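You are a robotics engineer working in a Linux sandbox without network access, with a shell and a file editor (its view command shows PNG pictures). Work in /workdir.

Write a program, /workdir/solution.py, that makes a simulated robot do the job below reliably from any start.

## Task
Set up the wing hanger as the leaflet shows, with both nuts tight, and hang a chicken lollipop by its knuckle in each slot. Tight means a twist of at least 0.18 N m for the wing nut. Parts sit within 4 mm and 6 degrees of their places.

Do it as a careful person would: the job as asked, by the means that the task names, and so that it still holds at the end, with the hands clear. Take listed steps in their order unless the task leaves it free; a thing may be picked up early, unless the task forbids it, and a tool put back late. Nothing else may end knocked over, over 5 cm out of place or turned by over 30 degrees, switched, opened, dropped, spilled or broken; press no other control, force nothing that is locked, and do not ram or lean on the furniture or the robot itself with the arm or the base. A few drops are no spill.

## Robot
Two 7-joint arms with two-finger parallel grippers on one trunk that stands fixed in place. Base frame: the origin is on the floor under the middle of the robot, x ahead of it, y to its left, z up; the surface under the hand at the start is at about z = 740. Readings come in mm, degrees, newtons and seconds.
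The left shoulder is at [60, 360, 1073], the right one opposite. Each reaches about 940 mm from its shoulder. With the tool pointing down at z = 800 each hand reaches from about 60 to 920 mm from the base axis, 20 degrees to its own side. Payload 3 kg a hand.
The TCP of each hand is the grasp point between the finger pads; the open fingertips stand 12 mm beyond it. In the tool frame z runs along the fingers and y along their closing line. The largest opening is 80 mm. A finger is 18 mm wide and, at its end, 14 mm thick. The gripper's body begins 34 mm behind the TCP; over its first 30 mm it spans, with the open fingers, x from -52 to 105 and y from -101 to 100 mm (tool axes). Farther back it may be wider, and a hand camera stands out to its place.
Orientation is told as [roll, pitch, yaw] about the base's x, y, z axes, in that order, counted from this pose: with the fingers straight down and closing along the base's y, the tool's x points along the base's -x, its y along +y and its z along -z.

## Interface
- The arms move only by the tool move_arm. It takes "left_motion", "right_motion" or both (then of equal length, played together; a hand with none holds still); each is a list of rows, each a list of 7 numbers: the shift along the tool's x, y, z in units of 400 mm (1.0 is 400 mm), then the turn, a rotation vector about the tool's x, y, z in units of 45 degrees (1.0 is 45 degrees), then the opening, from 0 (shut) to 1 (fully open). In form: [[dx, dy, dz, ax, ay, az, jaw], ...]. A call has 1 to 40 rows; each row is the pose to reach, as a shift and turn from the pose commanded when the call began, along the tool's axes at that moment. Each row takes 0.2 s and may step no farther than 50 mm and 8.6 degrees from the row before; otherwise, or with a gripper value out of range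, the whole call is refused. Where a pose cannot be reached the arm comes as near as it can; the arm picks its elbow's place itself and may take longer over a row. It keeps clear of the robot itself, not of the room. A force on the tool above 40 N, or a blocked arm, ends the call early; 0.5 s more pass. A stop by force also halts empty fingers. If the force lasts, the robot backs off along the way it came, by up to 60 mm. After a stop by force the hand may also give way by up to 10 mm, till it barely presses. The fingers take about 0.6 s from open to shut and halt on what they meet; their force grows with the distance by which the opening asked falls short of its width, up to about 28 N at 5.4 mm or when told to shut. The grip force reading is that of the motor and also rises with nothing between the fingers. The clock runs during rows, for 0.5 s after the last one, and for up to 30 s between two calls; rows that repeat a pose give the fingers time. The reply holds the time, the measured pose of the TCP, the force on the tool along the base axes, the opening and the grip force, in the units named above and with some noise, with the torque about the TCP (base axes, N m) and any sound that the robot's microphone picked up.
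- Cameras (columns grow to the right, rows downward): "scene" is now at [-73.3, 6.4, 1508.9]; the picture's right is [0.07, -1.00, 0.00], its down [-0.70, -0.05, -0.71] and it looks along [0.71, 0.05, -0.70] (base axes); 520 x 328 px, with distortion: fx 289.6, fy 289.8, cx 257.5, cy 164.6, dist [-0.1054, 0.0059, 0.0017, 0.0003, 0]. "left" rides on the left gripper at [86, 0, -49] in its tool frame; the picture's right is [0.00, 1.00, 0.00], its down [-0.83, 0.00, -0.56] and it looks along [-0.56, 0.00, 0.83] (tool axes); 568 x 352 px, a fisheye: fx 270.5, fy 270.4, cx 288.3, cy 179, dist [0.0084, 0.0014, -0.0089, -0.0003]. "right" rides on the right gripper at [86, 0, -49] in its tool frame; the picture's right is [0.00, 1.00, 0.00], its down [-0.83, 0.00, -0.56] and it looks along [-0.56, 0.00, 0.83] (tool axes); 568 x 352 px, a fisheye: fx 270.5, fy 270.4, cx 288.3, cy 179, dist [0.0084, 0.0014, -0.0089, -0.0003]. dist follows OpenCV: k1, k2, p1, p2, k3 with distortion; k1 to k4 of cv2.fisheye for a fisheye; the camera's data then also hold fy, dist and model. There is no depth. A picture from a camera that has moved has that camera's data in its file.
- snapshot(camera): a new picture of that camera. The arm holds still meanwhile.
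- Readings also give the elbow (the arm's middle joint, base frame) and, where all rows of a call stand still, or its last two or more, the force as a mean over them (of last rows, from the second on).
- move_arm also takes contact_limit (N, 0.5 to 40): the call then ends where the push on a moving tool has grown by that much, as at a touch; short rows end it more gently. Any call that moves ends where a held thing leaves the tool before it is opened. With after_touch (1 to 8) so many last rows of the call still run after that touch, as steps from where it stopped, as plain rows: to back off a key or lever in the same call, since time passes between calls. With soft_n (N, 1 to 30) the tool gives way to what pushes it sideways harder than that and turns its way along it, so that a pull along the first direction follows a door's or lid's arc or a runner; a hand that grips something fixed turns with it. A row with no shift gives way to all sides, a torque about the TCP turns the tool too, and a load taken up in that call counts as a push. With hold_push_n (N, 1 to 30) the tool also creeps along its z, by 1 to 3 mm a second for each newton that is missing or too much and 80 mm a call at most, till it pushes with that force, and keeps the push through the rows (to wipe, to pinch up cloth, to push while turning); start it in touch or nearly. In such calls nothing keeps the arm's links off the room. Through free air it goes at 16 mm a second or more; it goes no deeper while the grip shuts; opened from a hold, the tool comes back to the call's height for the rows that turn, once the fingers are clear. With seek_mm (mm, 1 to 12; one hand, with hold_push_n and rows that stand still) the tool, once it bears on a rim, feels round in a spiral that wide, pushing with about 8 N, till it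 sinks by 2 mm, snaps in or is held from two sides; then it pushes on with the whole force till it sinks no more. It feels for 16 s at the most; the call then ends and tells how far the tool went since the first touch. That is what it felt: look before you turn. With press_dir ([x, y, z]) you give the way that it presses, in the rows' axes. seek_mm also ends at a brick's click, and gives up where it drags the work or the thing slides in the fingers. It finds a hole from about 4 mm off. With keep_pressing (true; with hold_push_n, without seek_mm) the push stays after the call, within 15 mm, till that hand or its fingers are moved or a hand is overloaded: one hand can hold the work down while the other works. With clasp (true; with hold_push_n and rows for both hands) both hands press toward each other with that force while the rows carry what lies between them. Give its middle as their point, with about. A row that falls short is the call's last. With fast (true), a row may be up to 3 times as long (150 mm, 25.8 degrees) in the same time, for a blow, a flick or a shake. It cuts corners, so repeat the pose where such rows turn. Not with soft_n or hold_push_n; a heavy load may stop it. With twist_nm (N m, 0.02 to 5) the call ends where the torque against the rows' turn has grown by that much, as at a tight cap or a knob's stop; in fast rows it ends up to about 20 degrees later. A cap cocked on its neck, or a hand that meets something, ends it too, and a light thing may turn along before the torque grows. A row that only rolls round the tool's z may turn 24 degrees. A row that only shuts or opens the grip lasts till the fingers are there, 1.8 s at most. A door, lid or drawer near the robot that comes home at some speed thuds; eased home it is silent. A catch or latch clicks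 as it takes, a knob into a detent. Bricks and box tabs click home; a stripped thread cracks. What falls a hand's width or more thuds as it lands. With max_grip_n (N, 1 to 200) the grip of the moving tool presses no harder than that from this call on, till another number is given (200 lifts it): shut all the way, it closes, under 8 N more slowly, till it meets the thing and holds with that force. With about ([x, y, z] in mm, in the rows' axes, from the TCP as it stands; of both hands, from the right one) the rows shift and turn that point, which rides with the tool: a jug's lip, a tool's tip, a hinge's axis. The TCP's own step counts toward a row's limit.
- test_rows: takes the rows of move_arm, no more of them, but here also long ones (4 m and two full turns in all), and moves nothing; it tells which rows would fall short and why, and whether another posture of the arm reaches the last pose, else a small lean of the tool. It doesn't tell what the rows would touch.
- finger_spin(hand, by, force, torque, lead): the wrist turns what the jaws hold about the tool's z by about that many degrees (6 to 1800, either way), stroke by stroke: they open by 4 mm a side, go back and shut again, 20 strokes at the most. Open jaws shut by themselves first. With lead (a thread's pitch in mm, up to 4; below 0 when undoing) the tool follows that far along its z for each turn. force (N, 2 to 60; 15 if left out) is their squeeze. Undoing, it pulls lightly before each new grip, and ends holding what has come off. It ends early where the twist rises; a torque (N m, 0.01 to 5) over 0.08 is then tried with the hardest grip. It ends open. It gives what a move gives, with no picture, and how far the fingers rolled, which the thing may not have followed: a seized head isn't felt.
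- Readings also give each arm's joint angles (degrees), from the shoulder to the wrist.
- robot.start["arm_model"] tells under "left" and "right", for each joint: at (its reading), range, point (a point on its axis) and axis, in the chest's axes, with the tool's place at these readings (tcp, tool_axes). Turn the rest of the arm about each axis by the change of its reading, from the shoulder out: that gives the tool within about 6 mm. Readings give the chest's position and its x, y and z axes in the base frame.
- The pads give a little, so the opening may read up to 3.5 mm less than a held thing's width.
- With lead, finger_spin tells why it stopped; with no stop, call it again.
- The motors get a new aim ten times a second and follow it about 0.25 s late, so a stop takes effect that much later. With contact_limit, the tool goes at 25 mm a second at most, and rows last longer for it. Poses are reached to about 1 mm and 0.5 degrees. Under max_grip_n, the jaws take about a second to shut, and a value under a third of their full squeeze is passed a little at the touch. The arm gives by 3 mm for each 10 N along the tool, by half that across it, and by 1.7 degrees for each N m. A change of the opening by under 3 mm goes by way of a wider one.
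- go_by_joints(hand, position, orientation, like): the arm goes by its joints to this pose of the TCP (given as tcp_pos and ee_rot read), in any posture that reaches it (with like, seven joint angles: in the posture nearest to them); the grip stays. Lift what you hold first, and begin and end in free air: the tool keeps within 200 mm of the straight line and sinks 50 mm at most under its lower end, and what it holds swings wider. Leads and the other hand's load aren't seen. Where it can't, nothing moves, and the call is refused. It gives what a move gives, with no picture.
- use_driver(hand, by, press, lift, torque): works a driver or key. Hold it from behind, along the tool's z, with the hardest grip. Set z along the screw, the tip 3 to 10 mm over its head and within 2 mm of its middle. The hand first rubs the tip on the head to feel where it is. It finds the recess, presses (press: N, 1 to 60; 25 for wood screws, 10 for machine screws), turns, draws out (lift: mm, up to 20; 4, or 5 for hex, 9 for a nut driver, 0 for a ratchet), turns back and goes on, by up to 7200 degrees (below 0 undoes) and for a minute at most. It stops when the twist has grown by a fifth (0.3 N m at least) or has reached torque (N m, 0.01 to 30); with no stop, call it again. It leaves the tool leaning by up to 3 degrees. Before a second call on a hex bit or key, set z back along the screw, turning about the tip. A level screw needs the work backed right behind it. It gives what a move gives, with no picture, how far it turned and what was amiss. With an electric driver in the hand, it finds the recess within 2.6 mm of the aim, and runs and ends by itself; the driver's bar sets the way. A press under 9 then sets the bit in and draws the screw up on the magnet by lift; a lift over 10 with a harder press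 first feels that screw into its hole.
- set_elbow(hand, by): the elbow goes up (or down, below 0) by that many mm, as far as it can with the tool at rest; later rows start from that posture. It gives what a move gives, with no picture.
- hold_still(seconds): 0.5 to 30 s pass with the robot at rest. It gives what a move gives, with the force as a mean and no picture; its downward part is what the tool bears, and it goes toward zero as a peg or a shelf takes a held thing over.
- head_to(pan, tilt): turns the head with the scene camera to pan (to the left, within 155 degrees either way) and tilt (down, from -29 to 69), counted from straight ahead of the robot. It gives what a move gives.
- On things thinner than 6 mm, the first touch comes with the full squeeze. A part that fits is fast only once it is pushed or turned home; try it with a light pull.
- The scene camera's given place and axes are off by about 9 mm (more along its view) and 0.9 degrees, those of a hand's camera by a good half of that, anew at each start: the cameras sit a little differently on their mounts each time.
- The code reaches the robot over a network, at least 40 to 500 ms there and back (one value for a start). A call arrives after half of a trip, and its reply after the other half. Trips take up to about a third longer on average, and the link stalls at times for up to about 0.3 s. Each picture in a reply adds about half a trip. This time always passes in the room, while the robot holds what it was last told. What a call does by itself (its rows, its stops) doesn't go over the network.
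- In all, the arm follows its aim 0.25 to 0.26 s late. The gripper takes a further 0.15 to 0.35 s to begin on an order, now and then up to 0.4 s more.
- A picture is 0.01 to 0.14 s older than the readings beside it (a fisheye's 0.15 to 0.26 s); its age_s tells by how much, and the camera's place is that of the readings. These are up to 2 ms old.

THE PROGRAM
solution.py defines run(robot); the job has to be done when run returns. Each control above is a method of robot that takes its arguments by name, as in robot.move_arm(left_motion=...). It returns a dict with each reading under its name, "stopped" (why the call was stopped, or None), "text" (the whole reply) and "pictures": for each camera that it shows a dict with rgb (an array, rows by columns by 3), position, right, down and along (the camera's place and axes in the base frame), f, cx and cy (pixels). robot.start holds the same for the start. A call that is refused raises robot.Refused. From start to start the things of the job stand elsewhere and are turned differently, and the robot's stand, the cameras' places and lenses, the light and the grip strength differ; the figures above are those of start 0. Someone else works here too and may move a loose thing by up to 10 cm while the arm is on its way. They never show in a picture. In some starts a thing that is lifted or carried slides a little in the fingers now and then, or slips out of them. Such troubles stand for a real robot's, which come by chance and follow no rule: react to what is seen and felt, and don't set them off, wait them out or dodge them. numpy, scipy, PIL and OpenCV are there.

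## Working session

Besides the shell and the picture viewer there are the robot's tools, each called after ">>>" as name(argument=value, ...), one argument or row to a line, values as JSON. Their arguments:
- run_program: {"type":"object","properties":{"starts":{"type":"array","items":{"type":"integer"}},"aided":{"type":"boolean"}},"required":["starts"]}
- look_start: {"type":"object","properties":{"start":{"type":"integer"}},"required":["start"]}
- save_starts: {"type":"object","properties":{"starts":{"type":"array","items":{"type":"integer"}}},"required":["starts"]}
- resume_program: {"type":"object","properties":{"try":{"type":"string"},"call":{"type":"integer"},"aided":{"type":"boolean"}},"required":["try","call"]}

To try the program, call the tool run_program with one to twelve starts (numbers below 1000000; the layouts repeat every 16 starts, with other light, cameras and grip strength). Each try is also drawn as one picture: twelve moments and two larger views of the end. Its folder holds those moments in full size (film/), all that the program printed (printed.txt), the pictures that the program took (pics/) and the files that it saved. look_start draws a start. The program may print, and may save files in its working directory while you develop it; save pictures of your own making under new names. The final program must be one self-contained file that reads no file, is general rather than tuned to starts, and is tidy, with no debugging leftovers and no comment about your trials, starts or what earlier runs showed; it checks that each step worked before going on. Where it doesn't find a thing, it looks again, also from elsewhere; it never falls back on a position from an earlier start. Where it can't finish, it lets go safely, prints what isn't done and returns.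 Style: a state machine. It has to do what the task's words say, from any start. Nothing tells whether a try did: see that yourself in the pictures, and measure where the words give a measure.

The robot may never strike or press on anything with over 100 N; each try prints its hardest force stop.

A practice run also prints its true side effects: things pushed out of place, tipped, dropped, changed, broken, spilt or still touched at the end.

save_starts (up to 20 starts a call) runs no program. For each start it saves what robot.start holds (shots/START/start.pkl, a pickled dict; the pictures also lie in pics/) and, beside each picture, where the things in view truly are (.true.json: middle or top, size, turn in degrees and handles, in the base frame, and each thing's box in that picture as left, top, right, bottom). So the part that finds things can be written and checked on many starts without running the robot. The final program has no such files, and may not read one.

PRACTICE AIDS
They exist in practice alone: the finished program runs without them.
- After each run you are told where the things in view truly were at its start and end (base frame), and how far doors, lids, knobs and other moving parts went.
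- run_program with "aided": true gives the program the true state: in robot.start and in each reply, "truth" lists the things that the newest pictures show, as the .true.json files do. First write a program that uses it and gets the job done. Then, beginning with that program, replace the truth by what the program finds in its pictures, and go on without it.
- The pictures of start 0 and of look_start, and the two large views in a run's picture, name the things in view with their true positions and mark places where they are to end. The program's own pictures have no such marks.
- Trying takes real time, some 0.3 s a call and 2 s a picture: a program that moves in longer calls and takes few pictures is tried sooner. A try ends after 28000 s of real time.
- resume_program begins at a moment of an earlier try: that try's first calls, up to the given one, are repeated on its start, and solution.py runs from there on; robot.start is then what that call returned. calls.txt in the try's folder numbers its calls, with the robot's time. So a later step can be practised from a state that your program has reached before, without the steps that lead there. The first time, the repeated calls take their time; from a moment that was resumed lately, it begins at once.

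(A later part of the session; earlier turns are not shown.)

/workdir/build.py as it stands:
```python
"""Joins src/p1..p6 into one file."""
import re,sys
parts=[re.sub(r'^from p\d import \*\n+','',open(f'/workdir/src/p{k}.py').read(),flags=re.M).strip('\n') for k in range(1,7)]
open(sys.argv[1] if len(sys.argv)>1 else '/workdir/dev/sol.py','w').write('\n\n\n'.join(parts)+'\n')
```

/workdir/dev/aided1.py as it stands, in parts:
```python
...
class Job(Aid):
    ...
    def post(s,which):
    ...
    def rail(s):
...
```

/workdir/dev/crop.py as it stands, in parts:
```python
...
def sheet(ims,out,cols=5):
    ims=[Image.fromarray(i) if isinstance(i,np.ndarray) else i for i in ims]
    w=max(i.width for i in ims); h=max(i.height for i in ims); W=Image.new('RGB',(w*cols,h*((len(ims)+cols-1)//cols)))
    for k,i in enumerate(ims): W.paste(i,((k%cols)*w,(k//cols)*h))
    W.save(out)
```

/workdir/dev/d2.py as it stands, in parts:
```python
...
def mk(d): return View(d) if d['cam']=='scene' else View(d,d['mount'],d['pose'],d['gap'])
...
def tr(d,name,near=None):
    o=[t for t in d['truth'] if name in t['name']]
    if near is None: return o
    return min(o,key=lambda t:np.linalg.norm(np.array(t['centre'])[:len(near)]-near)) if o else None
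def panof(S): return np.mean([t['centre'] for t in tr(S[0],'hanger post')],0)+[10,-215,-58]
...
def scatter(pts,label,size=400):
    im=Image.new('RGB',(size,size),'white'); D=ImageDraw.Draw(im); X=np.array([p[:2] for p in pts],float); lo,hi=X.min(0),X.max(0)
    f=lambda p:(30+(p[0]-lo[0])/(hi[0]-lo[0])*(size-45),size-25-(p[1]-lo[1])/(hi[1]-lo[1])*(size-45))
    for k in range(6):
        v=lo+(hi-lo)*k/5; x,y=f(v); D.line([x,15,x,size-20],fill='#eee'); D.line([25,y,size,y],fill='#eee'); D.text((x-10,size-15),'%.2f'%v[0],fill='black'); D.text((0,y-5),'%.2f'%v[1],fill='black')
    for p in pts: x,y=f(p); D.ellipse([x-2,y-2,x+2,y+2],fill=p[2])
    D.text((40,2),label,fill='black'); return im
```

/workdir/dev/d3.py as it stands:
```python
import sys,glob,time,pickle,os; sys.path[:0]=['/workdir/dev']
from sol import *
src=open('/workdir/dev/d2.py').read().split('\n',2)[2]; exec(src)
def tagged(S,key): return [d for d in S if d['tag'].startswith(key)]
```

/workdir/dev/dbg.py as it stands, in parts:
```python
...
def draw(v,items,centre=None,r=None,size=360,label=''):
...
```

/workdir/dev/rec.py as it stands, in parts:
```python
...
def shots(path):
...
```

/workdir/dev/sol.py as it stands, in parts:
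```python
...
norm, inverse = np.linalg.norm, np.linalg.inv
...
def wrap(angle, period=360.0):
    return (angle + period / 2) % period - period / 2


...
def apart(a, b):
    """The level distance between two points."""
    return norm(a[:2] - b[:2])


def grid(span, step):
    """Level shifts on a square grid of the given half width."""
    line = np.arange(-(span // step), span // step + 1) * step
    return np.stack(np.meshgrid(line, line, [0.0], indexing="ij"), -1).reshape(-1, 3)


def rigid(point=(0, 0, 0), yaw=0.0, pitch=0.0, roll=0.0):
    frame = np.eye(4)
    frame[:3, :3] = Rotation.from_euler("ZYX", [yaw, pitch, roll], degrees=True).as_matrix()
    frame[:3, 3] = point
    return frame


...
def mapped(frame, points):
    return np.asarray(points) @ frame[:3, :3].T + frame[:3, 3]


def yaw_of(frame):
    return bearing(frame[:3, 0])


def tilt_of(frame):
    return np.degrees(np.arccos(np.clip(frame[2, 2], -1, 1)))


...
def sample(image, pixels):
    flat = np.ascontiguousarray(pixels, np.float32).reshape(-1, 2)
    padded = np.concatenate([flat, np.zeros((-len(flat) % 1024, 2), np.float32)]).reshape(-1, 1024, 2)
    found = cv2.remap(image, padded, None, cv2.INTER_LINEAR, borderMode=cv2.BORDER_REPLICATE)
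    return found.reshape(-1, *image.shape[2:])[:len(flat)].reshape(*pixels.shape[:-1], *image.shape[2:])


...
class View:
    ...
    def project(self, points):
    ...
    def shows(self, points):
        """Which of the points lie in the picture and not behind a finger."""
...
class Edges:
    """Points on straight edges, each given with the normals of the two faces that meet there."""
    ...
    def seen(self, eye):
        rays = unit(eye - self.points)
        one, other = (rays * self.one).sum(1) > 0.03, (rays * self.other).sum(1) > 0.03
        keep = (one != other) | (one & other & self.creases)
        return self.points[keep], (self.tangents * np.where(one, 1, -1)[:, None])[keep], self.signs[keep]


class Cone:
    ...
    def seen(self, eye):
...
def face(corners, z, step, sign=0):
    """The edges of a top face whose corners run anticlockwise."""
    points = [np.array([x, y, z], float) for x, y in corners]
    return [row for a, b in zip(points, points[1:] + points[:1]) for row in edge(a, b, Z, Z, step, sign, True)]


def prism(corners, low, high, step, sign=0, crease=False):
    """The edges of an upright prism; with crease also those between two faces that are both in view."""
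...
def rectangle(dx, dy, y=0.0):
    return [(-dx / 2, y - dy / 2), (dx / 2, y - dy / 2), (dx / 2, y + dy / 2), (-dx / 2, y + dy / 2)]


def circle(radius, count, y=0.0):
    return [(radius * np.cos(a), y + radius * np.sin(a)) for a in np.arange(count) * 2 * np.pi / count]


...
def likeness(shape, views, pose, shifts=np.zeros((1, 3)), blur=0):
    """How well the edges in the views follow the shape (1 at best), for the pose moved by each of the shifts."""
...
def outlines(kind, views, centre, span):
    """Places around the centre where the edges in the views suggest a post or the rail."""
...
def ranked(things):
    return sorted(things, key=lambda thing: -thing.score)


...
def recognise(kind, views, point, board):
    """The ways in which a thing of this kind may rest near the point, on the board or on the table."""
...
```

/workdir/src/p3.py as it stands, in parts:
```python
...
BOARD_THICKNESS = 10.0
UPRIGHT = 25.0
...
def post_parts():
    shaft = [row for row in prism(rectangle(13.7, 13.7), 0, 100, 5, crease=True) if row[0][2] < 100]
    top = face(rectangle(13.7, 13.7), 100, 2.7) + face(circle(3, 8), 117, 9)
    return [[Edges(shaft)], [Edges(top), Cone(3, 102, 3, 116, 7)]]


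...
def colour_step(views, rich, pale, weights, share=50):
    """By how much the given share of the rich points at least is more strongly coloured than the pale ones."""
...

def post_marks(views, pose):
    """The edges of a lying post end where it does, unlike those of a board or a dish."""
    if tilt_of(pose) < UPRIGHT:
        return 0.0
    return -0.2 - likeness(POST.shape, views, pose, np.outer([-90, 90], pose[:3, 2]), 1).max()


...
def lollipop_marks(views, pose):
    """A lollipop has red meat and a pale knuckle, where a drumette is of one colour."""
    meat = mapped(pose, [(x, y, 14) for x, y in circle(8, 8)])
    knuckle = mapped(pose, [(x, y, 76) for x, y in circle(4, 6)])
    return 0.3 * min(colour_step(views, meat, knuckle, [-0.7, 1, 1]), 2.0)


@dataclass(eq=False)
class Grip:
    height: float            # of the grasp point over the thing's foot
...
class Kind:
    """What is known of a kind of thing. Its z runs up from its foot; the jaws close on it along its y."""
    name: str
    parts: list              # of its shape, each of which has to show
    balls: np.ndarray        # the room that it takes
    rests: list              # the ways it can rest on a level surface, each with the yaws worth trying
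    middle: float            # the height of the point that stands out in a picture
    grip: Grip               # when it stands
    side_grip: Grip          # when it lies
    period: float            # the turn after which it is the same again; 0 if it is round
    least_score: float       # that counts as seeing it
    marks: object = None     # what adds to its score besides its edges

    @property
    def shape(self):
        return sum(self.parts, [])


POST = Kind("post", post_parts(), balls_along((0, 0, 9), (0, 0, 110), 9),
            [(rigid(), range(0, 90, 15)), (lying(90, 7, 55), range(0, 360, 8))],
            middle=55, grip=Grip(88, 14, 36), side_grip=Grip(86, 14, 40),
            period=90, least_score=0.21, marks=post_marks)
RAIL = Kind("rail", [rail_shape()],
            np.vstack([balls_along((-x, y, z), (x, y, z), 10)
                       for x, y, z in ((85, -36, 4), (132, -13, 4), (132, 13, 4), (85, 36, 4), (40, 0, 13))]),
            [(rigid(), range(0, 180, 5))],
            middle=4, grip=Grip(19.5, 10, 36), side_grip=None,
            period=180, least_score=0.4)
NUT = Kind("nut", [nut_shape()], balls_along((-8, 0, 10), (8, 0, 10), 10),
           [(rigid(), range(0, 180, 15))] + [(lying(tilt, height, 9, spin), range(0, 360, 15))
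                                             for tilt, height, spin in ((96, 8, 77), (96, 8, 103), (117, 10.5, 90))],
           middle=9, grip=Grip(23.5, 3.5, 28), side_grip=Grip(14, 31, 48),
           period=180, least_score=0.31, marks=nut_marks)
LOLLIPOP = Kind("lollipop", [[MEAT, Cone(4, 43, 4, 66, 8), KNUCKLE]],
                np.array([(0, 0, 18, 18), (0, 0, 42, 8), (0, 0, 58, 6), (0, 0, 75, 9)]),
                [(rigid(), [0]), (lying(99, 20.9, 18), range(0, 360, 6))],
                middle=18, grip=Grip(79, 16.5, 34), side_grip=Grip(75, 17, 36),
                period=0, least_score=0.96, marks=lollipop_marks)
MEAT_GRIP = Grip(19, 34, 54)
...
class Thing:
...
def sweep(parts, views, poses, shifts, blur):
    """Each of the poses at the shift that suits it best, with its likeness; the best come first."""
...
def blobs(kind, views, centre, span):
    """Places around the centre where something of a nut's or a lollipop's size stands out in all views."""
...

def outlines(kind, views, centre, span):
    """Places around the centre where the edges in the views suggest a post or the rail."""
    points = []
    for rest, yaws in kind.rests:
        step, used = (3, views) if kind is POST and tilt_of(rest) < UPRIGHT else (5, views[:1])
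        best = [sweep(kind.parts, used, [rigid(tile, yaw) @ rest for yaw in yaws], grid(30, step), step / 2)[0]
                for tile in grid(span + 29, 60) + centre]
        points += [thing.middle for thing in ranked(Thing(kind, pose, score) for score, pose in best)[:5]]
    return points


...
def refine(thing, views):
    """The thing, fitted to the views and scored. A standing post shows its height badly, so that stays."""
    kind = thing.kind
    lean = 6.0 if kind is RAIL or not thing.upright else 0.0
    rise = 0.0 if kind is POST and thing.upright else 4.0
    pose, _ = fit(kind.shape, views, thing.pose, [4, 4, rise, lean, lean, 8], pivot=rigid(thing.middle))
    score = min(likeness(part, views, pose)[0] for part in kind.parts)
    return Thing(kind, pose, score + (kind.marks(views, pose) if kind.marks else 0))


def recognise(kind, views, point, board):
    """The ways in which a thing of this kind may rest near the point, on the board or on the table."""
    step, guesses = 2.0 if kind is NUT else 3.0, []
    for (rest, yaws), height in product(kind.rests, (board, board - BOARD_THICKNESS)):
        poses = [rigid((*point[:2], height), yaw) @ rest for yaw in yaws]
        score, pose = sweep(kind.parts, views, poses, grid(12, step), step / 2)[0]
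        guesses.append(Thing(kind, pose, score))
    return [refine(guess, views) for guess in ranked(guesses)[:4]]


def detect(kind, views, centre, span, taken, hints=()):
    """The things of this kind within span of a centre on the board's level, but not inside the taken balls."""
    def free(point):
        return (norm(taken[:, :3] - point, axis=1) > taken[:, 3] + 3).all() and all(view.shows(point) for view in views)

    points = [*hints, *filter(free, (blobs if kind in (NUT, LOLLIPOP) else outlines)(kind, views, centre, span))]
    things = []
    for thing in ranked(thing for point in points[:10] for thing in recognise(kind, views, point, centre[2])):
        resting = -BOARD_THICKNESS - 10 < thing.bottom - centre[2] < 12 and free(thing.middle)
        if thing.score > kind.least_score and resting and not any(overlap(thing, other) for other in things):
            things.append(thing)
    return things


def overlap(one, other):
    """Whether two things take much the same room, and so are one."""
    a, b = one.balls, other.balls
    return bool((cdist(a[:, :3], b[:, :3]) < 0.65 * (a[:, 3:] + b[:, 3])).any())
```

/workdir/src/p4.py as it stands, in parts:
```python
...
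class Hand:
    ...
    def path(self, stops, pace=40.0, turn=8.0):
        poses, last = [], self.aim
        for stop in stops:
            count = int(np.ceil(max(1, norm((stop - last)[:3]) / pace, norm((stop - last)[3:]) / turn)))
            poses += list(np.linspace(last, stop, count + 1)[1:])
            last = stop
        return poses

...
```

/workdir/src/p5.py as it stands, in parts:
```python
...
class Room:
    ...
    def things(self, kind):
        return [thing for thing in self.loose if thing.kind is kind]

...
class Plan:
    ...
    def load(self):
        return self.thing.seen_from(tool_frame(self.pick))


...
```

View /workdir/v/a.png

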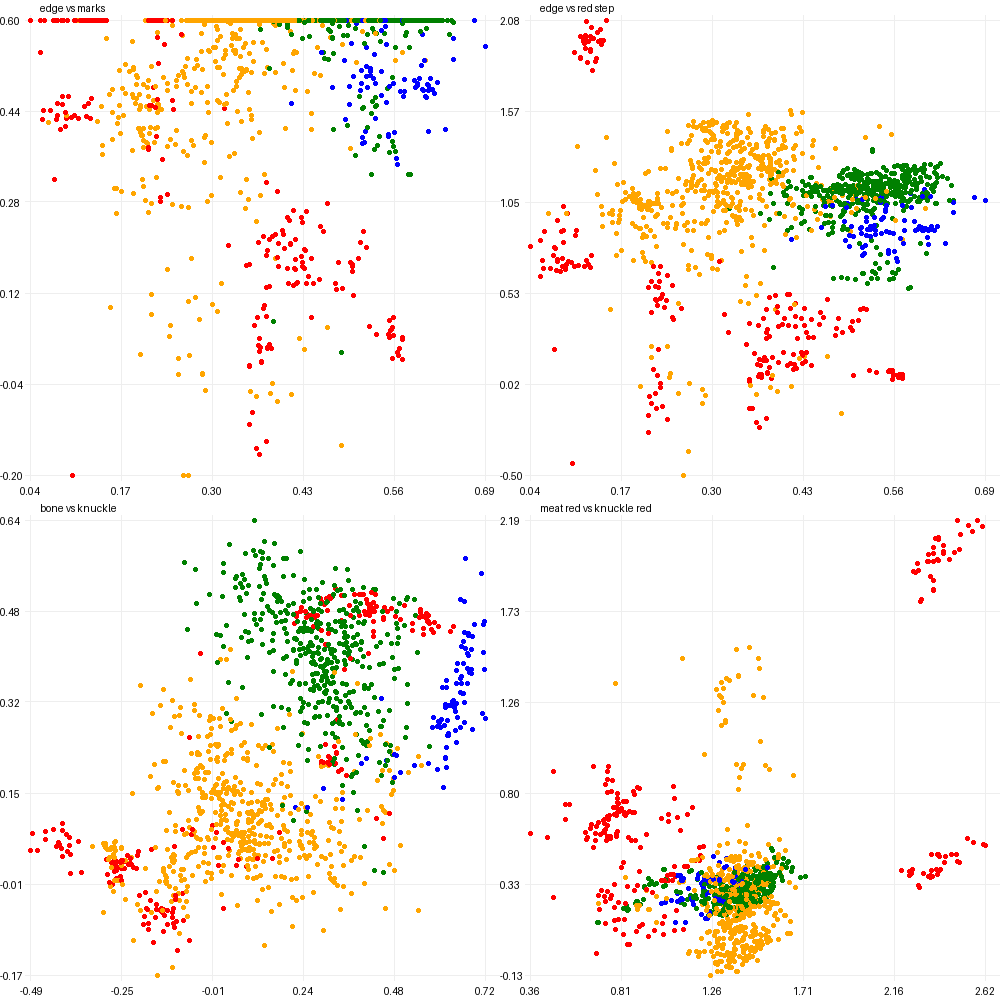

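```bash
cd /workdir/dev; cat > v3.py <<'E'
from d3 import *
O=pickle.load(open('/tmp/lol.pkl','rb'))
for o in O: o['ok']=o['e']<9 and abs(o['tilt']-o['ttilt'])<20; o['near']=o['e']<60
for cap in (.6,.45,.42,.39):
    for o in O: o['s']=o['all']+min(o['marks'],cap)
    T=np.array(sorted(o['s'] for o in O if o['ok'] and o['rank']==0 and o['off']<150)); F=np.array(sorted(o['s'] for o in O if not o['near']))
    W=[o for o in O if o['near'] and not o['ok'] and o['rank']==0]
    print(cap,len(T),np.round(T[:10]*100),np.round(F[-8:]*100))
for o in W: print(o['run'],o['call'],'%.2f'%o['s'],int(o['tilt']),o['ttilt'],int(o['e']),int(o['off']),o['high'],end=' | ')
E
python3 v3.py; cd ..; for k in 35 38 40; do echo == $k; cut -c1-170 runs/019_start$k/log.txt | grep -v "^   \[" | head -42; done
```

```text
0.6 217 [50. 91. 92. 92. 92. 93. 93. 94. 95. 95.] [83. 83. 83. 84. 84. 84. 85. 91.]
0.45 217 [50. 85. 86. 88. 88. 89. 89. 89. 89. 90.] [70. 71. 72. 72. 75. 75. 76. 77.]
0.42 217 [50. 82. 83. 85. 85. 86. 86. 86. 86. 87.] [70. 70. 72. 72. 73. 74. 75. 75.]
0.39 217 [50. 79. 80. 82. 82. 83. 83. 83. 83. 84.] [70. 70. 70. 71. 72. 72. 75. 75.]
/017_start8 50 0.81 93 0 41 150 True | 019_start42 54 0.77 0 0 19 218 True | 019_start44 58 0.56 100 99 41 120 True | == 35
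0s [0] CALIBRATE  
  pan [730.1 9.6 750.3] 0.04 ['[4.3 5.5 -2.9 -0.1 -0.1 -0.2]', '[6.3 -1.0 2.0 0.1 0.1 0.3]'] leaflet 1
65s [35] SURVEY  
   post [(24, 215, 0.28)]
   nut [(-194, 252, 0.5), (-236, 276, 0.48)]
   rail [(-150, 39, 0.72)]
   lollipop [(-45, -230, 1.2), (-93, -309, 1.18), (-159, -239, 1.15), (-130, -165, 1.13), (-156, -370, 1.11), (31, -280, 1.18), (56, -369, 1.14), (-14, -366, 1.09)]
MODE drop []
167s [64] EXAMINE the right post 
   score 0.25 err [-0.2 -0.4 0.8] dyaw -0.3
179s [69] PICK  left  [754.8 224.6 838.3 -180.3 -12.0 0.0] > [730.2 -115.4 842.3 0.0 -12.0 -0.0] cost 11
FORCED DROP post [742.3 52.9 958.7 -90.4 -11.9 0.1]
the right post: dropped
216s [85] RECOVER  
226s [92] EXAMINE the right post 
the right post: the post is not where it was seen
248s [96] RECOVER  
268s [103] EXAMINE the right post 
   score 0.22 err [1.4 -1.1 -3.2] dyaw 2.8
291s [107] PICK  left  [744.4 50.9 838.3 2.8 -12.0 0.0] > [730.2 -115.4 842.3 0.0 -12.0 -0.0] cost 6
319s [118] INSTALL  
   hanger 1 moved [-0.5 -0.0] 0.1  pan err [-0.4 -0.4]
   in hand: SLID [0.6 0.0 -3.8] ry 1.1 true [0.4 -0.3 -4.9] tilt 0
333s [126] CHECK  
   hanger 2 moved [-0.0 -0.0] -0.0  pan err [0.1 -0.4]
   at post like 0.32 miss [0.4 -0.4 0.4] true [-0.0 0.4 -0.8] tilt 0
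336s [130] SEARCH the left post 
362s [138] EXAMINE the left post 
the left post: the post is not where it was seen
388s [142] RECOVER  
406s [149] EXAMINE the left post 
the left post: the post is not where it was seen
427s [153] RECOVER  
448s [160] SEARCH the left post 
641s [197] EXAMINE the left post 
the left post: the post is not where it was seen
667s [202] RECOVER  
690s [210] SEARCH the left post 
the left post: no post is to be found within reach
912s [252] RECOVER  
930s [255] SEARCH the left post 
937s [260] EXAMINE the left post 
== 38
0s [0] CALIBRATE  
  pan [680.7 -40.1 750.4] 0.01 ['[-0.8 -1.5 -6.5 0.0 0.5 -0.2]', '[4.8 -3.3 -4.3 0.6 0.5 0.0]'] leaflet 1
60s [35] SURVEY  
   post [(24, 214, 0.33), (-45, 214, 0.29)]
   nut [(-208, 261, 0.51), (-210, 373, 0.48)]
   rail [(-150, 39, 0.73)]
   lollipop [(-101, -271, 1.19), (-161, -240, 1.18), (-108, -181, 1.18), (-239, -294, 1.12), (-26, -308, 1.21), (40, -308, 1.17), (39, -239, 1.16), (-52, -171, 1.12)]
MODE drop []
160s [64] EXAMINE the right post 
   score 0.38 err [-0.5 -0.0 0.9] dyaw -0.6
168s [68] PICK  right  [634.5 175.0 838.4 -0.6 0.0 0.0] > [680.7 -165.1 842.4 0.0 0.0 0.0] cost 5
FORCED DROP post [633.9 145.1 967.3 -0.7 0.0 0.2]
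the right post: dropped
194s [82] RECOVER  
207s [90] EXAMINE the right post 
   score 0.40 err [0.5 -0.1 0.9] dyaw -0.7
229s [95] PICK  right  [635.5 144.9 838.4 -0.7 0.0 0.0] > [680.7 -165.1 842.4 0.0 0.0 0.0] cost 4
249s [105] INSTALL  
   hanger 1 moved [-0.7 0.3] -0.1  pan err [-0.0 0.2]
   in hand:  true [0.7 0.2 -0.1] tilt 0
262s [112] CHECK  
   hanger 2 moved [-0.8 0.0] -0.0  pan err [-0.1 -0.1]
   at post like 0.41 miss [0.6 0.3 -0.0] true [0.1 0.1 -0.9] tilt 0
265s [116] SEARCH the left post 
386s [140] EXAMINE the left post 
the left post: the post is not where it was seen
411s [144] RECOVER  
430s [151] EXAMINE the left post 
the left post: the post is not where it was seen
454s [155] RECOVER  
474s [162] SEARCH the left post 
the left post: no post is to be found within reach
719s [208] RECOVER  
748s [211] SEARCH the left post 
890s [241] EXAMINE the left post 
the left post: the post is not where it was seen
906s [245] RECOVER  
919s [252] SEARCH the left post 
the left post: no post is to be found within reach
1143s [298] RECOVER  
1162s [301] FINISH  
Not done: the left post, the rail, the right wing nut, the left wing nut, the lollipop in far slot 1, the lollipop in far slot 2, the lollipop in far slot 3, the lollipop
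== 40
0s [0] CALIBRATE  
  pan [680.7 59.9 750.7] 0.13 ['[-1.5 -2.8 4.3 -0.4 0.3 0.1]', '[-3.6 3.0 -7.0 -0.6 -0.4 -0.4]'] leaflet 1
70s [35] SURVEY  
   post [(-45, 214, 0.37), (24, 214, 0.3)]
   nut [(-110, 320, 0.42), (-256, 218, 0.41)]
   rail [(-150, 39, 0.75)]
   lollipop [(-28, -239, 1.22), (-95, -180, 1.2), (-177, -265, 1.12), (-94, -309, 1.24), (-240, -294, 1.16), (-26, -309, 1.2), (39, -239, 1.15), (54, -394, 1.1)]
MODE drop []
177s [64] EXAMINE the right post 
   score 0.37 err [0.1 -0.4 1.2] dyaw 0.2
190s [69] PICK  left  [635.1 274.6 838.7 0.2 0.0 0.0] > [681.0 -65.1 842.7 0.1 0.0 0.0] cost 3
FORCED DROP post [656.9 104.3 959.1 0.1 -0.1 0.4]
the right post: dropped
220s [82] RECOVER  
229s [89] EXAMINE the right post 
   score 0.35 err [0.1 -0.2 1.2] dyaw 0.3
250s [93] PICK  left  [705.1 274.8 838.7 0.3 0.0 0.0] > [681.0 -65.1 842.7 0.1 0.0 0.0] cost 3
280s [104] INSTALL  
   hanger 1 moved [-0.2 0.1] 0.1  pan err [0.5 -0.1]
   in hand:  true [-0.0 0.3 -0.1] tilt 0
297s [112] CHECK  
   hanger 2 moved [-0.7 -0.0] 0.1  pan err [0.0 -0.2]
   at post like 0.42 miss [0.4 -0.0 0.3] true [-0.3 0.2 -1.2] tilt 0
301s [116] SEARCH the left post 
the left post: no post is to be found within reach
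546s [157] RECOVER  
575s [160] SEARCH the left post 
583s [165] EXAMINE the left post 
the left post: the post is not where it was seen
601s [169] RECOVER  
617s [176] SEARCH the left post 
the left post: no post is to be found within reach
856s [217] RECOVER  
876s [220] FINISH  
Not done: the left post, the rail, the right wing nut, the left wing nut, the lollipop in far slot 1, the lollipop in far slot 2, the lollipop in far slot 3, the lollipop
END 879s calls 221 pics 86 setbacks 4
```

```bash
cd /workdir; python3 - <<'E'
import sys; sys.path.insert(0,'dev'); from ed import sub
sub('src/p3.py',"[-0.7, 1, 1]), 2.0)","[-0.7, 1, 1]), 1.5)","least_score=0.96","least_score=0.81")
E
python3 build.py; cd dev; cat > v4.py <<'E'
from d3 import *
ims=[]
for run,calls in (('019_start35',(37,)),('019_start34',(37,)),('019_start38',(119,)),('019_start40',(119,123,127))):
    S=shots('/workdir/runs/'+run)
    D=[d for d in S if d['tag'].split()[0] in('survey','examine','recover','search')]
    for a,b in zip(D[::2],D[1::2]):
        if not any(abs(a['call']-c)<=2 for c in calls): continue
        vs=[mk(a),mk(b)]; P=[rigid(t['centre'],t['yaw'])@rigid((0,0,-58.5)) for t in tr(a,'hanger post')]
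        print(run,a['call'],a['pose'],[(p[:3,3],[round(likeness(q,vs,refine(Thing(POST,p),vs).pose)[0],2) for q in POST.parts]) for p in P])
        if len(ims)<8: ims+=[draw(v,[],a['pose'][:3]+[18,-20,-150],130,400,run+' %d'%a['call']) for v in vs]
sheet(ims,'a.png',4)
E
python3 v4.py
```

```text
019_start35 37 [669.6 264.9 941.2   0.2  -0.1  -0.1] [(array([685. , 225. , 749.5]), [np.float64(0.13), np.float64(0.38)]), (array([755. , 225. , 749.5]), [np.float64(0.28), np.float64(0.25)])]
019_start34 37 [626.1 216.2 937.6   0.    0.    0.1] [(array([635. , 175. , 749.5]), [np.float64(0.2), np.float64(0.38)]), (array([705. , 175. , 749.5]), [np.float64(0.27), np.float64(0.32)])]
019_start38 119 [755.  220.8 940.4  -0.1   0.    0. ] [(array([ 680. , -165. ,  753.5]), [np.float64(0.0), np.float64(0.0)]), (array([705. , 175. , 749.5]), [np.float64(0.27), np.float64(0.46)])]
019_start40 118 [756.4 238.3 941.    0.3  -0.2   0. ] [(array([656. , 104. , 753.5]), [np.float64(0.47), np.float64(0.47)]), (array([680. , -65. , 753.5]), [np.float64(-0.03), np.float64(0.0)])]
019_start40 122 [535.6 321.4 939.9   0.5   9.9   0.2] [(array([656. , 104. , 753.5]), [np.float64(0.51), np.float64(0.22)]), (array([680. , -65. , 753.5]), [np.float64(0.31), np.float64(0.07)])]
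019_start40 126 [757.6 102.7 940.4   0.5  -0.1   0. ] [(array([656. , 104. , 753.5]), [np.float64(0.31), np.float64(0.47)]), (array([680. , -65. , 753.5]), [np.float64(0.33), np.float64(0.38)])]
```

View /workdir/v/a.png

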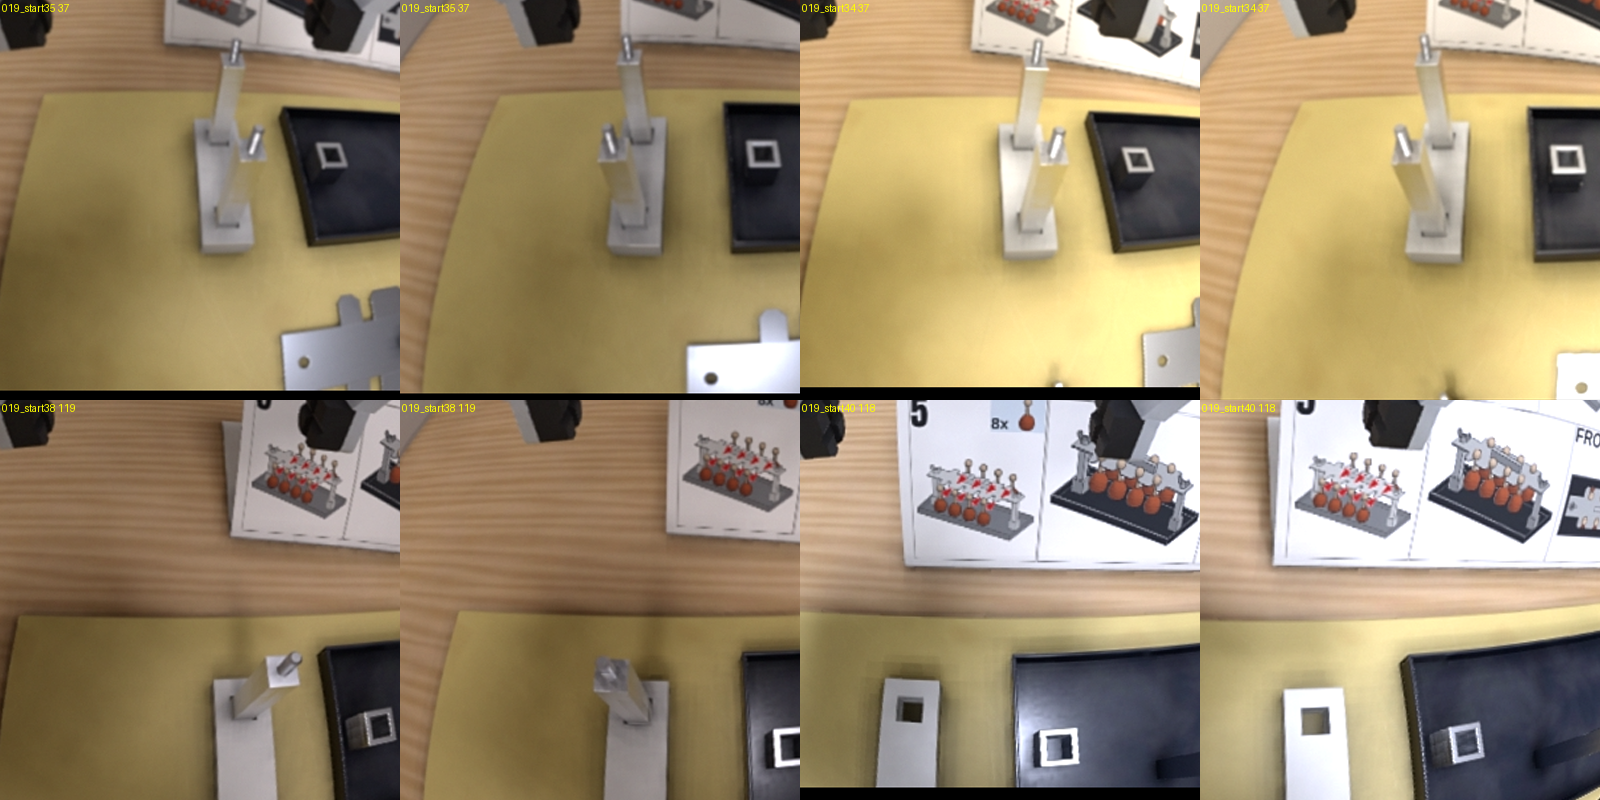

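```bash
cd /workdir/dev; cat > v5.py <<'E'
from d3 import *
from multiprocessing import Pool
def one(run):
    S=shots(run); out=[]
    D=[d for d in S if d['tag'].split()[0] in('survey','examine','recover','search') and d.get('truth')]
    if not D: return []
    pan=panof([d for d in S if len(tr(d,'hanger post'))==2]); seen=[]
    for n,(a,b) in enumerate(zip(D[::2],D[1::2])):
        if a['tag']!=b['tag'] or a['cam']!=b['cam'] or 'post' not in a['tag'] or a['tag'].startswith('survey') and n>0: continue
        c=np.r_[(a['pose']+b['pose'])[:2]/2+[18,0],750.]
        if a['tag'].startswith('search'):
            if any(norm(c-o)<100 for o in seen): continue
            seen.append(c)
        T=tr(a,'hanger post')+tr(b,'hanger post'); vs=[mk(a),mk(b)]; span=40 if a['tag'].startswith('exam') else 170
        C=[th for p in outlines(POST,vs,c,span) if all(v.shows(p) for v in vs) for th in ranked(recognise(POST,vs,p,750.))[:2]]
        TT={tuple(t['centre']):refine(Thing(POST,rigid(t['centre'],t['yaw'])@rigid((0,0,-58.2))),vs) for t in T if t['tilt']<5 and norm(np.array(t['centre'][:2])-c[:2],np.inf)<span+30}
        out.append(dict(run=run[-11:],a=a,b=b,pan=pan,c=c,span=span,C=[(t.pose,t.score) for t in C],T=[(t.pose,t.score) for t in TT.values()],truth=T))
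    return out
if __name__=='__main__':
    R=[r for r in sorted(glob.glob('/workdir/runs/0*')) if glob.glob(r+'/shots*.pkl') and os.path.basename(r)>='015' and '021_' not in r]
    with Pool(2) as P: O=sum(P.map(one,R,1),[])
    pickle.dump(O,open('/tmp/post.pkl','wb')); print(len(O))
E
time python3 v5.py
```

```text
Still running in the background as job /tmp/bash_jobs.1000/63cbb08ce799 (pid 2876).
```

```bash
cd /workdir/dev; cat /tmp/bash_jobs.1000/63cbb08ce799/std*; cat > v6.py <<'E'
from d3 import *
O=pickle.load(open('/tmp/post.pkl','rb')); F=[]
rows=[r for r in prism(rectangle(13.7,13.7),0,100,5,crease=True) if r[0][2]<100]
PARTS=dict(shaft=POST.parts[0],up=[Edges([r for r in rows if r[0][2]>35])],sil=[Edges([r for r in prism(rectangle(13.7,13.7),0,100,5) if 35<r[0][2]<100])],sq=[Edges(face(rectangle(13.7,13.7),100,2.7))],stud=[Edges(face(circle(3,8),117,9)),Cone(3,102,3,116,7)],top=POST.parts[1])
for n,o in enumerate(O):
    vs=[mk(o['a']),mk(o['b'])]
    for src,L in (('T',o['T']),('C',o['C'])):
        for pose,score in L:
            th=Thing(POST,pose); cen=mapped(pose,58.5*Z); e=min([norm(cen-t['centre']) for t in o['truth']]+[999])
            if not all(v.shows(th.middle) for v in vs) or not -20<th.bottom-750<12: continue
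            f={k:likeness(p,vs,pose)[0] for k,p in PARTS.items()}
            f['each']=min(likeness(POST.shape,[v],pose)[0] for v in vs)
            P=mapped(pose,[(0,0,z) for z in (103,107,111,115)]+[(x,y,100) for x in(-4.5,4.5) for y in (-4.5,4.5)])
            f['col']=np.mean([np.median(sample(v.tone,v.project(P)),0) for v in vs],0); f['shown']=all(v.shows(P).all() for v in vs)
            F.append(dict(n=n,src=src,score=score,e=e,up_=th.upright,rel=th.middle-o['pan'],span=o['span'],pose=pose,**f))
pickle.dump(F,open('/tmp/postf.pkl','wb'))
E
python3 v6.py; cat > v7.py <<'E'
from d3 import *
F=pickle.load(open('/tmp/postf.pkl','rb'))
P=[f for f in F if f['shown'] and (f['src']=='T' or f['e']>25)]
P.sort(key=lambda f:f['src'])
col=lambda f:('green' if f['span']>50 else 'blue') if f['src']=='T' else 'red' if f['up_'] else 'orange'
sheet([scatter([(f['shaft'],f['top'],col(f)) for f in P],'shaft vs top',450),scatter([(f['sil'],f['top'],col(f)) for f in P],'sil vs top',450),scatter([(f['sq'],f['stud'],col(f)) for f in P],'sq vs stud',450),
scatter([(f['top'],f['col'][1]+f['col'][2],col(f)) for f in P],'top vs colour',450),scatter([(f['top'],f['col'][0],col(f)) for f in P],'top vs light',450),scatter([(f['up'],f['each'],col(f)) for f in P],'upper vs each',450)],'a.png',3)
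print(len(P))
E
python3 v7.py
```

```text
real	16m48.147s
user	31m2.836s
sys	0m2.694s
86
1016
```

View /workdir/v/a.png

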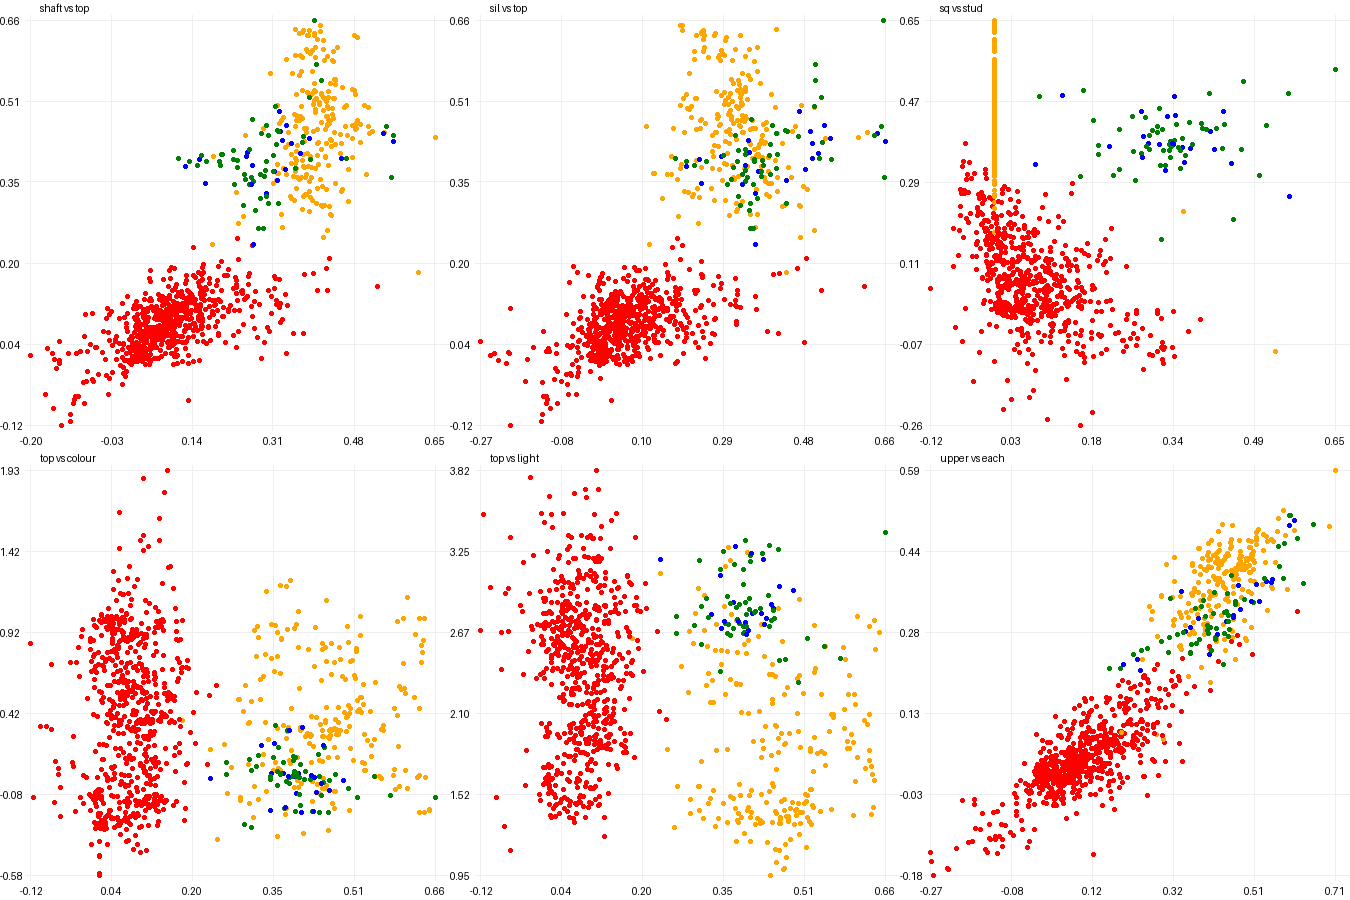

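```bash
cd /workdir; python3 - <<'E'
import sys; sys.path.insert(0,'dev'); from ed import sub
s=open('src/p3.py').read()
old=s[s.index("def post_marks"):s.index("@dataclass(eq=False)\nclass Grip")]
sub('src/p3.py',old,'''def post_score(views, pose):
    """A post mirrors what is around it, so its shaft may be faint. Lying, it is a bar that ends on all sides."""
    shaft, top = (likeness(part, views, pose)[0] for part in POST.parts)
    if tilt_of(pose) < UPRIGHT:
        return min(shaft + 0.1, top)
    bar = np.linspace((0, 0, 10), (0, 0, 90), 9) - (7, 0, 0)
    around = [bar + (10, 17, 0), bar + (10, -17, 0), bar / 4 - (0, 0, 32), bar / 4 + (0, 0, 126)]
    tones = [np.median([sample(view.tone, view.project(mapped(pose, points))) for view in views], (0, 1))
             for points in (bar, *around)]
    return min(shaft, top, 0.5 * norm(tones[1:] - tones[0], axis=1).min())


def rail_score(views, pose):
    return likeness(RAIL.shape, views, pose)[0]


def nut_score(views, pose):
    """A nut is greyer than what it lies on."""
    around = mapped(pose, 9 * Z) + [(x, y, -8) for x, y in circle(27, 16)]
    metal = mapped(pose, [(0, 0, 3), (0, 0, 7), (11, 0, 9), (-11, 0, 9), (12.5, 0, 15), (-12.5, 0, 15)])
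    return likeness(NUT.shape, views, pose)[0] + 0.2 * np.clip(colour_step(views, around, metal, [0, 1, 1], 75), -1, 0.6)


def lollipop_score(views, pose):
    """A lollipop has red meat and a pale knuckle, where a drumette is of one colour."""
    meat = mapped(pose, [(x, y, 14) for x, y in circle(8, 8)])
    knuckle = mapped(pose, [(x, y, 76) for x, y in circle(4, 6)])
    return likeness(LOLLIPOP.shape, views, pose)[0] + 0.3 * min(colour_step(views, meat, knuckle, [-0.7, 1, 1]), 1.5)


''',
"""    least_score: float       # that counts as seeing it
    marks: object = None     # what adds to its score besides its edges
""","""    score: object            # tells how well views show it in a pose
    least_score: float       # that counts as seeing it
""",
"period=90, least_score=0.21, marks=post_marks)","period=90, score=post_score, least_score=0.225)",
"period=180, least_score=0.4)","period=180, score=rail_score, least_score=0.4)",
"period=180, least_score=0.31, marks=nut_marks)","period=180, score=nut_score, least_score=0.31)",
"period=0, least_score=0.81, marks=lollipop_marks)","period=0, score=lollipop_score, least_score=0.81)",
"""    score = min(likeness(part, views, pose)[0] for part in kind.parts)
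    return Thing(kind, pose, score + (kind.marks(views, pose) if kind.marks else 0))
""","""    return Thing(kind, pose, kind.score(views, pose))
""","if row[0][2] < 100]","if 30 < row[0][2] < 100]",
'''def outlines(kind, views, centre, span):
    """Places around the centre where the edges in the views suggest a post or the rail."""
    points = []
    for rest, yaws in kind.rests:
        step, used = (3, views) if kind is POST and tilt_of(rest) < UPRIGHT else (5, views[:1])
        best = [sweep(kind.parts, used, [rigid(tile, yaw) @ rest for yaw in yaws], grid(30, step), step / 2)[0]
                for tile in grid(span + 29, 60) + centre]
        points += [thing.middle for thing in ranked(Thing(kind, pose, score) for score, pose in best)[:5]]
    return points
''','''def outlines(kind, rest, yaws, views, centre, span):
    """Places around the centre where the edges in the views suggest a post or the rail, the likeliest first."""
    step, used = (3, views) if kind is POST and tilt_of(rest) < UPRIGHT else (5, views[:1])
    best = [sweep(kind.parts, used, [rigid(tile, yaw) @ rest for yaw in yaws], grid(30, step), step / 2)[0]
            for tile in grid(span + 29, 60) + centre]
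    return [thing.middle for thing in ranked(Thing(kind, pose, score) for score, pose in best)]
''',"def recognise(kind, views, point, board):","def recognise(kind, rests, views, point, board):","product(kind.rests, (board","product(rests, (board")
s=open('src/p3.py').read()
old=s[s.index("    points = [*hints, *filter"):s.index("def overlap")]
sub('src/p3.py',old,'''    things = []
    for rests in [[rest] for rest in kind.rests] if kind is POST else [kind.rests]:
        points = (blobs(kind, views, centre, span) if kind in (NUT, LOLLIPOP)
                  else outlines(kind, *rests[0], views, centre, span))
        points = [*hints, *filter(free, points)][:5 if kind is RAIL else 10]
        for thing in ranked(thing for point in points for thing in recognise(kind, rests, views, point, centre[2])):
            resting = -BOARD_THICKNESS - 10 < thing.bottom - centre[2] < 12 and free(thing.middle)
            if thing.score > kind.least_score and resting and not any(overlap(thing, other) for other in things):
                things.append(thing)
        if things:
            break
    return things


''')
E
python3 build.py; cd dev; cat > v8.py <<'E'
from d3 import *
from multiprocessing import Pool
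O=pickle.load(open('/tmp/post.pkl','rb'))
POST.rests[1:]=[]
def one(n):
    o=O[n]; vs=[mk(o['a']),mk(o['b'])]; t0=time.time()
    F=detect(POST,vs,o['c'],o['span'],np.array([[0,0,0,1.]])); T={tuple(t['centre']):t for t in o['truth']}.values(); s=''; E=[]
    for th in F:
        cen=mapped(th.pose,58.5*Z); t=min(T,key=lambda t:norm(cen-t['centre']),default=None)
        if t is None or norm(cen-t['centre'])>6: s+=' FALSE %s %.2f e%d'%(th.middle-o['pan'],th.score,999 if t is None else norm(cen-t['centre']))
        else: E.append((o['span'],th.score,*(cen-t['centre'])[:2],wrap(yaw_of(th.pose)-t['yaw'],90)))
    for pose,_ in o['T']:
        th=Thing(POST,pose)
        if all(v.shows(th.middle) and v.shows(mapped(pose,110*Z)) for v in vs) and not any(apart(f.middle,th.middle)<6 for f in F): s+=' MISS %s off %s %.2f'%(th.middle-o['pan'],(th.middle-o['c'])[:2],refine(th,vs).score)
    if s: print(o['run'],o['a']['tag'][:7],o['a']['call'],s,'%.0fs'%(time.time()-t0),flush=True)
    return E
with Pool(2) as P: E=np.array(sum(P.map(one,range(len(O)),1),[]))
np.set_printoptions(precision=2)
for sp in (40,170): e=E[E[:,0]==sp]; print(sp,len(e),np.sort(e[:,1])[:6],e[:,2:].std(0),np.abs(e[:,2:]).max(0))
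E
time python3 v8.py
```

```text
/017_start8 examine 67  FALSE [ 38.3 212.3  45. ] 0.28 e16 3s
/017_start8 survey  37  FALSE [ 36.7 212.   45. ] 0.29 e15 7s
019_start33 examine 66  FALSE [ 36.2 218.   45. ] 0.23 e14 3s
019_start33 survey  37  FALSE [ 37.8 211.6  45. ] 0.27 e16 6s
019_start35 recover 101  FALSE [17.7 36.7 55. ] 0.33 e7 FALSE [-38.  216.8  45. ] 0.26 e11 FALSE [32.5 26.3 45. ] 0.23 e28 MISS [-45.  214.6  54.8] off [-0.4  1.4] 0.33 6s
019_start35 search  136  FALSE [-226.9  272.    55. ] 0.24 e190 6s
019_start35 search  250  FALSE [ -78.7 -362.5   55. ] 0.24 e250 7s
019_start37 survey  37  FALSE [ 37.5 212.5  45. ] 0.23 e15 7s
019_start38 recover 88  FALSE [ 40.2 219.6  45. ] 0.25 e18 7s
019_start38 recover 149  FALSE [-101.9 -180.8   45. ] 0.23 e116 6s
019_start38 search  198  FALSE [-138.7 -200.3   55. ] 0.27 e157 6s
019_start40 examine 67  FALSE [ 38.2 212.   45. ] 0.28 e16 3s
019_start40 recover 87  MISS [-22.5  43.5  58.8] off [0.6 0.8] 0.44 7s
019_start40 search  134  MISS [-23.   43.7  58.8] off [101.7  45.7] 0.26 6s
019_start40 search  151  FALSE [ -14.9 -332.6   45. ] 0.24 e208 6s
019_start40 examine 167  MISS [-22.7  43.6  58.8] off [-2.2  4.8] 0.43 3s
019_start40 recover 174  FALSE [   5.5 -129.5   55. ] 0.35 e7 FALSE [-19.3  45.4  55. ] 0.29 e6 5s
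019_start45 survey  37  FALSE [-149.4  106.6   55. ] 0.27 e150 FALSE [ 37.6 213.7  45. ] 0.26 e15 6s
019_start47 survey  37  FALSE [ 38.4 211.8  45. ] 0.28 e16 5s
40 27 [0.23 0.25 0.28 0.3  0.3  0.3 ] [1.21 0.44 1.71] [4.21 1.32 7.49]
170 55 [0.23 0.23 0.27 0.27 0.27 0.28] [1.05 1.02 1.69] [4.06 3.44 6.34]
real	3m57.835s
user	7m45.406s
sys	0m1.511s
```

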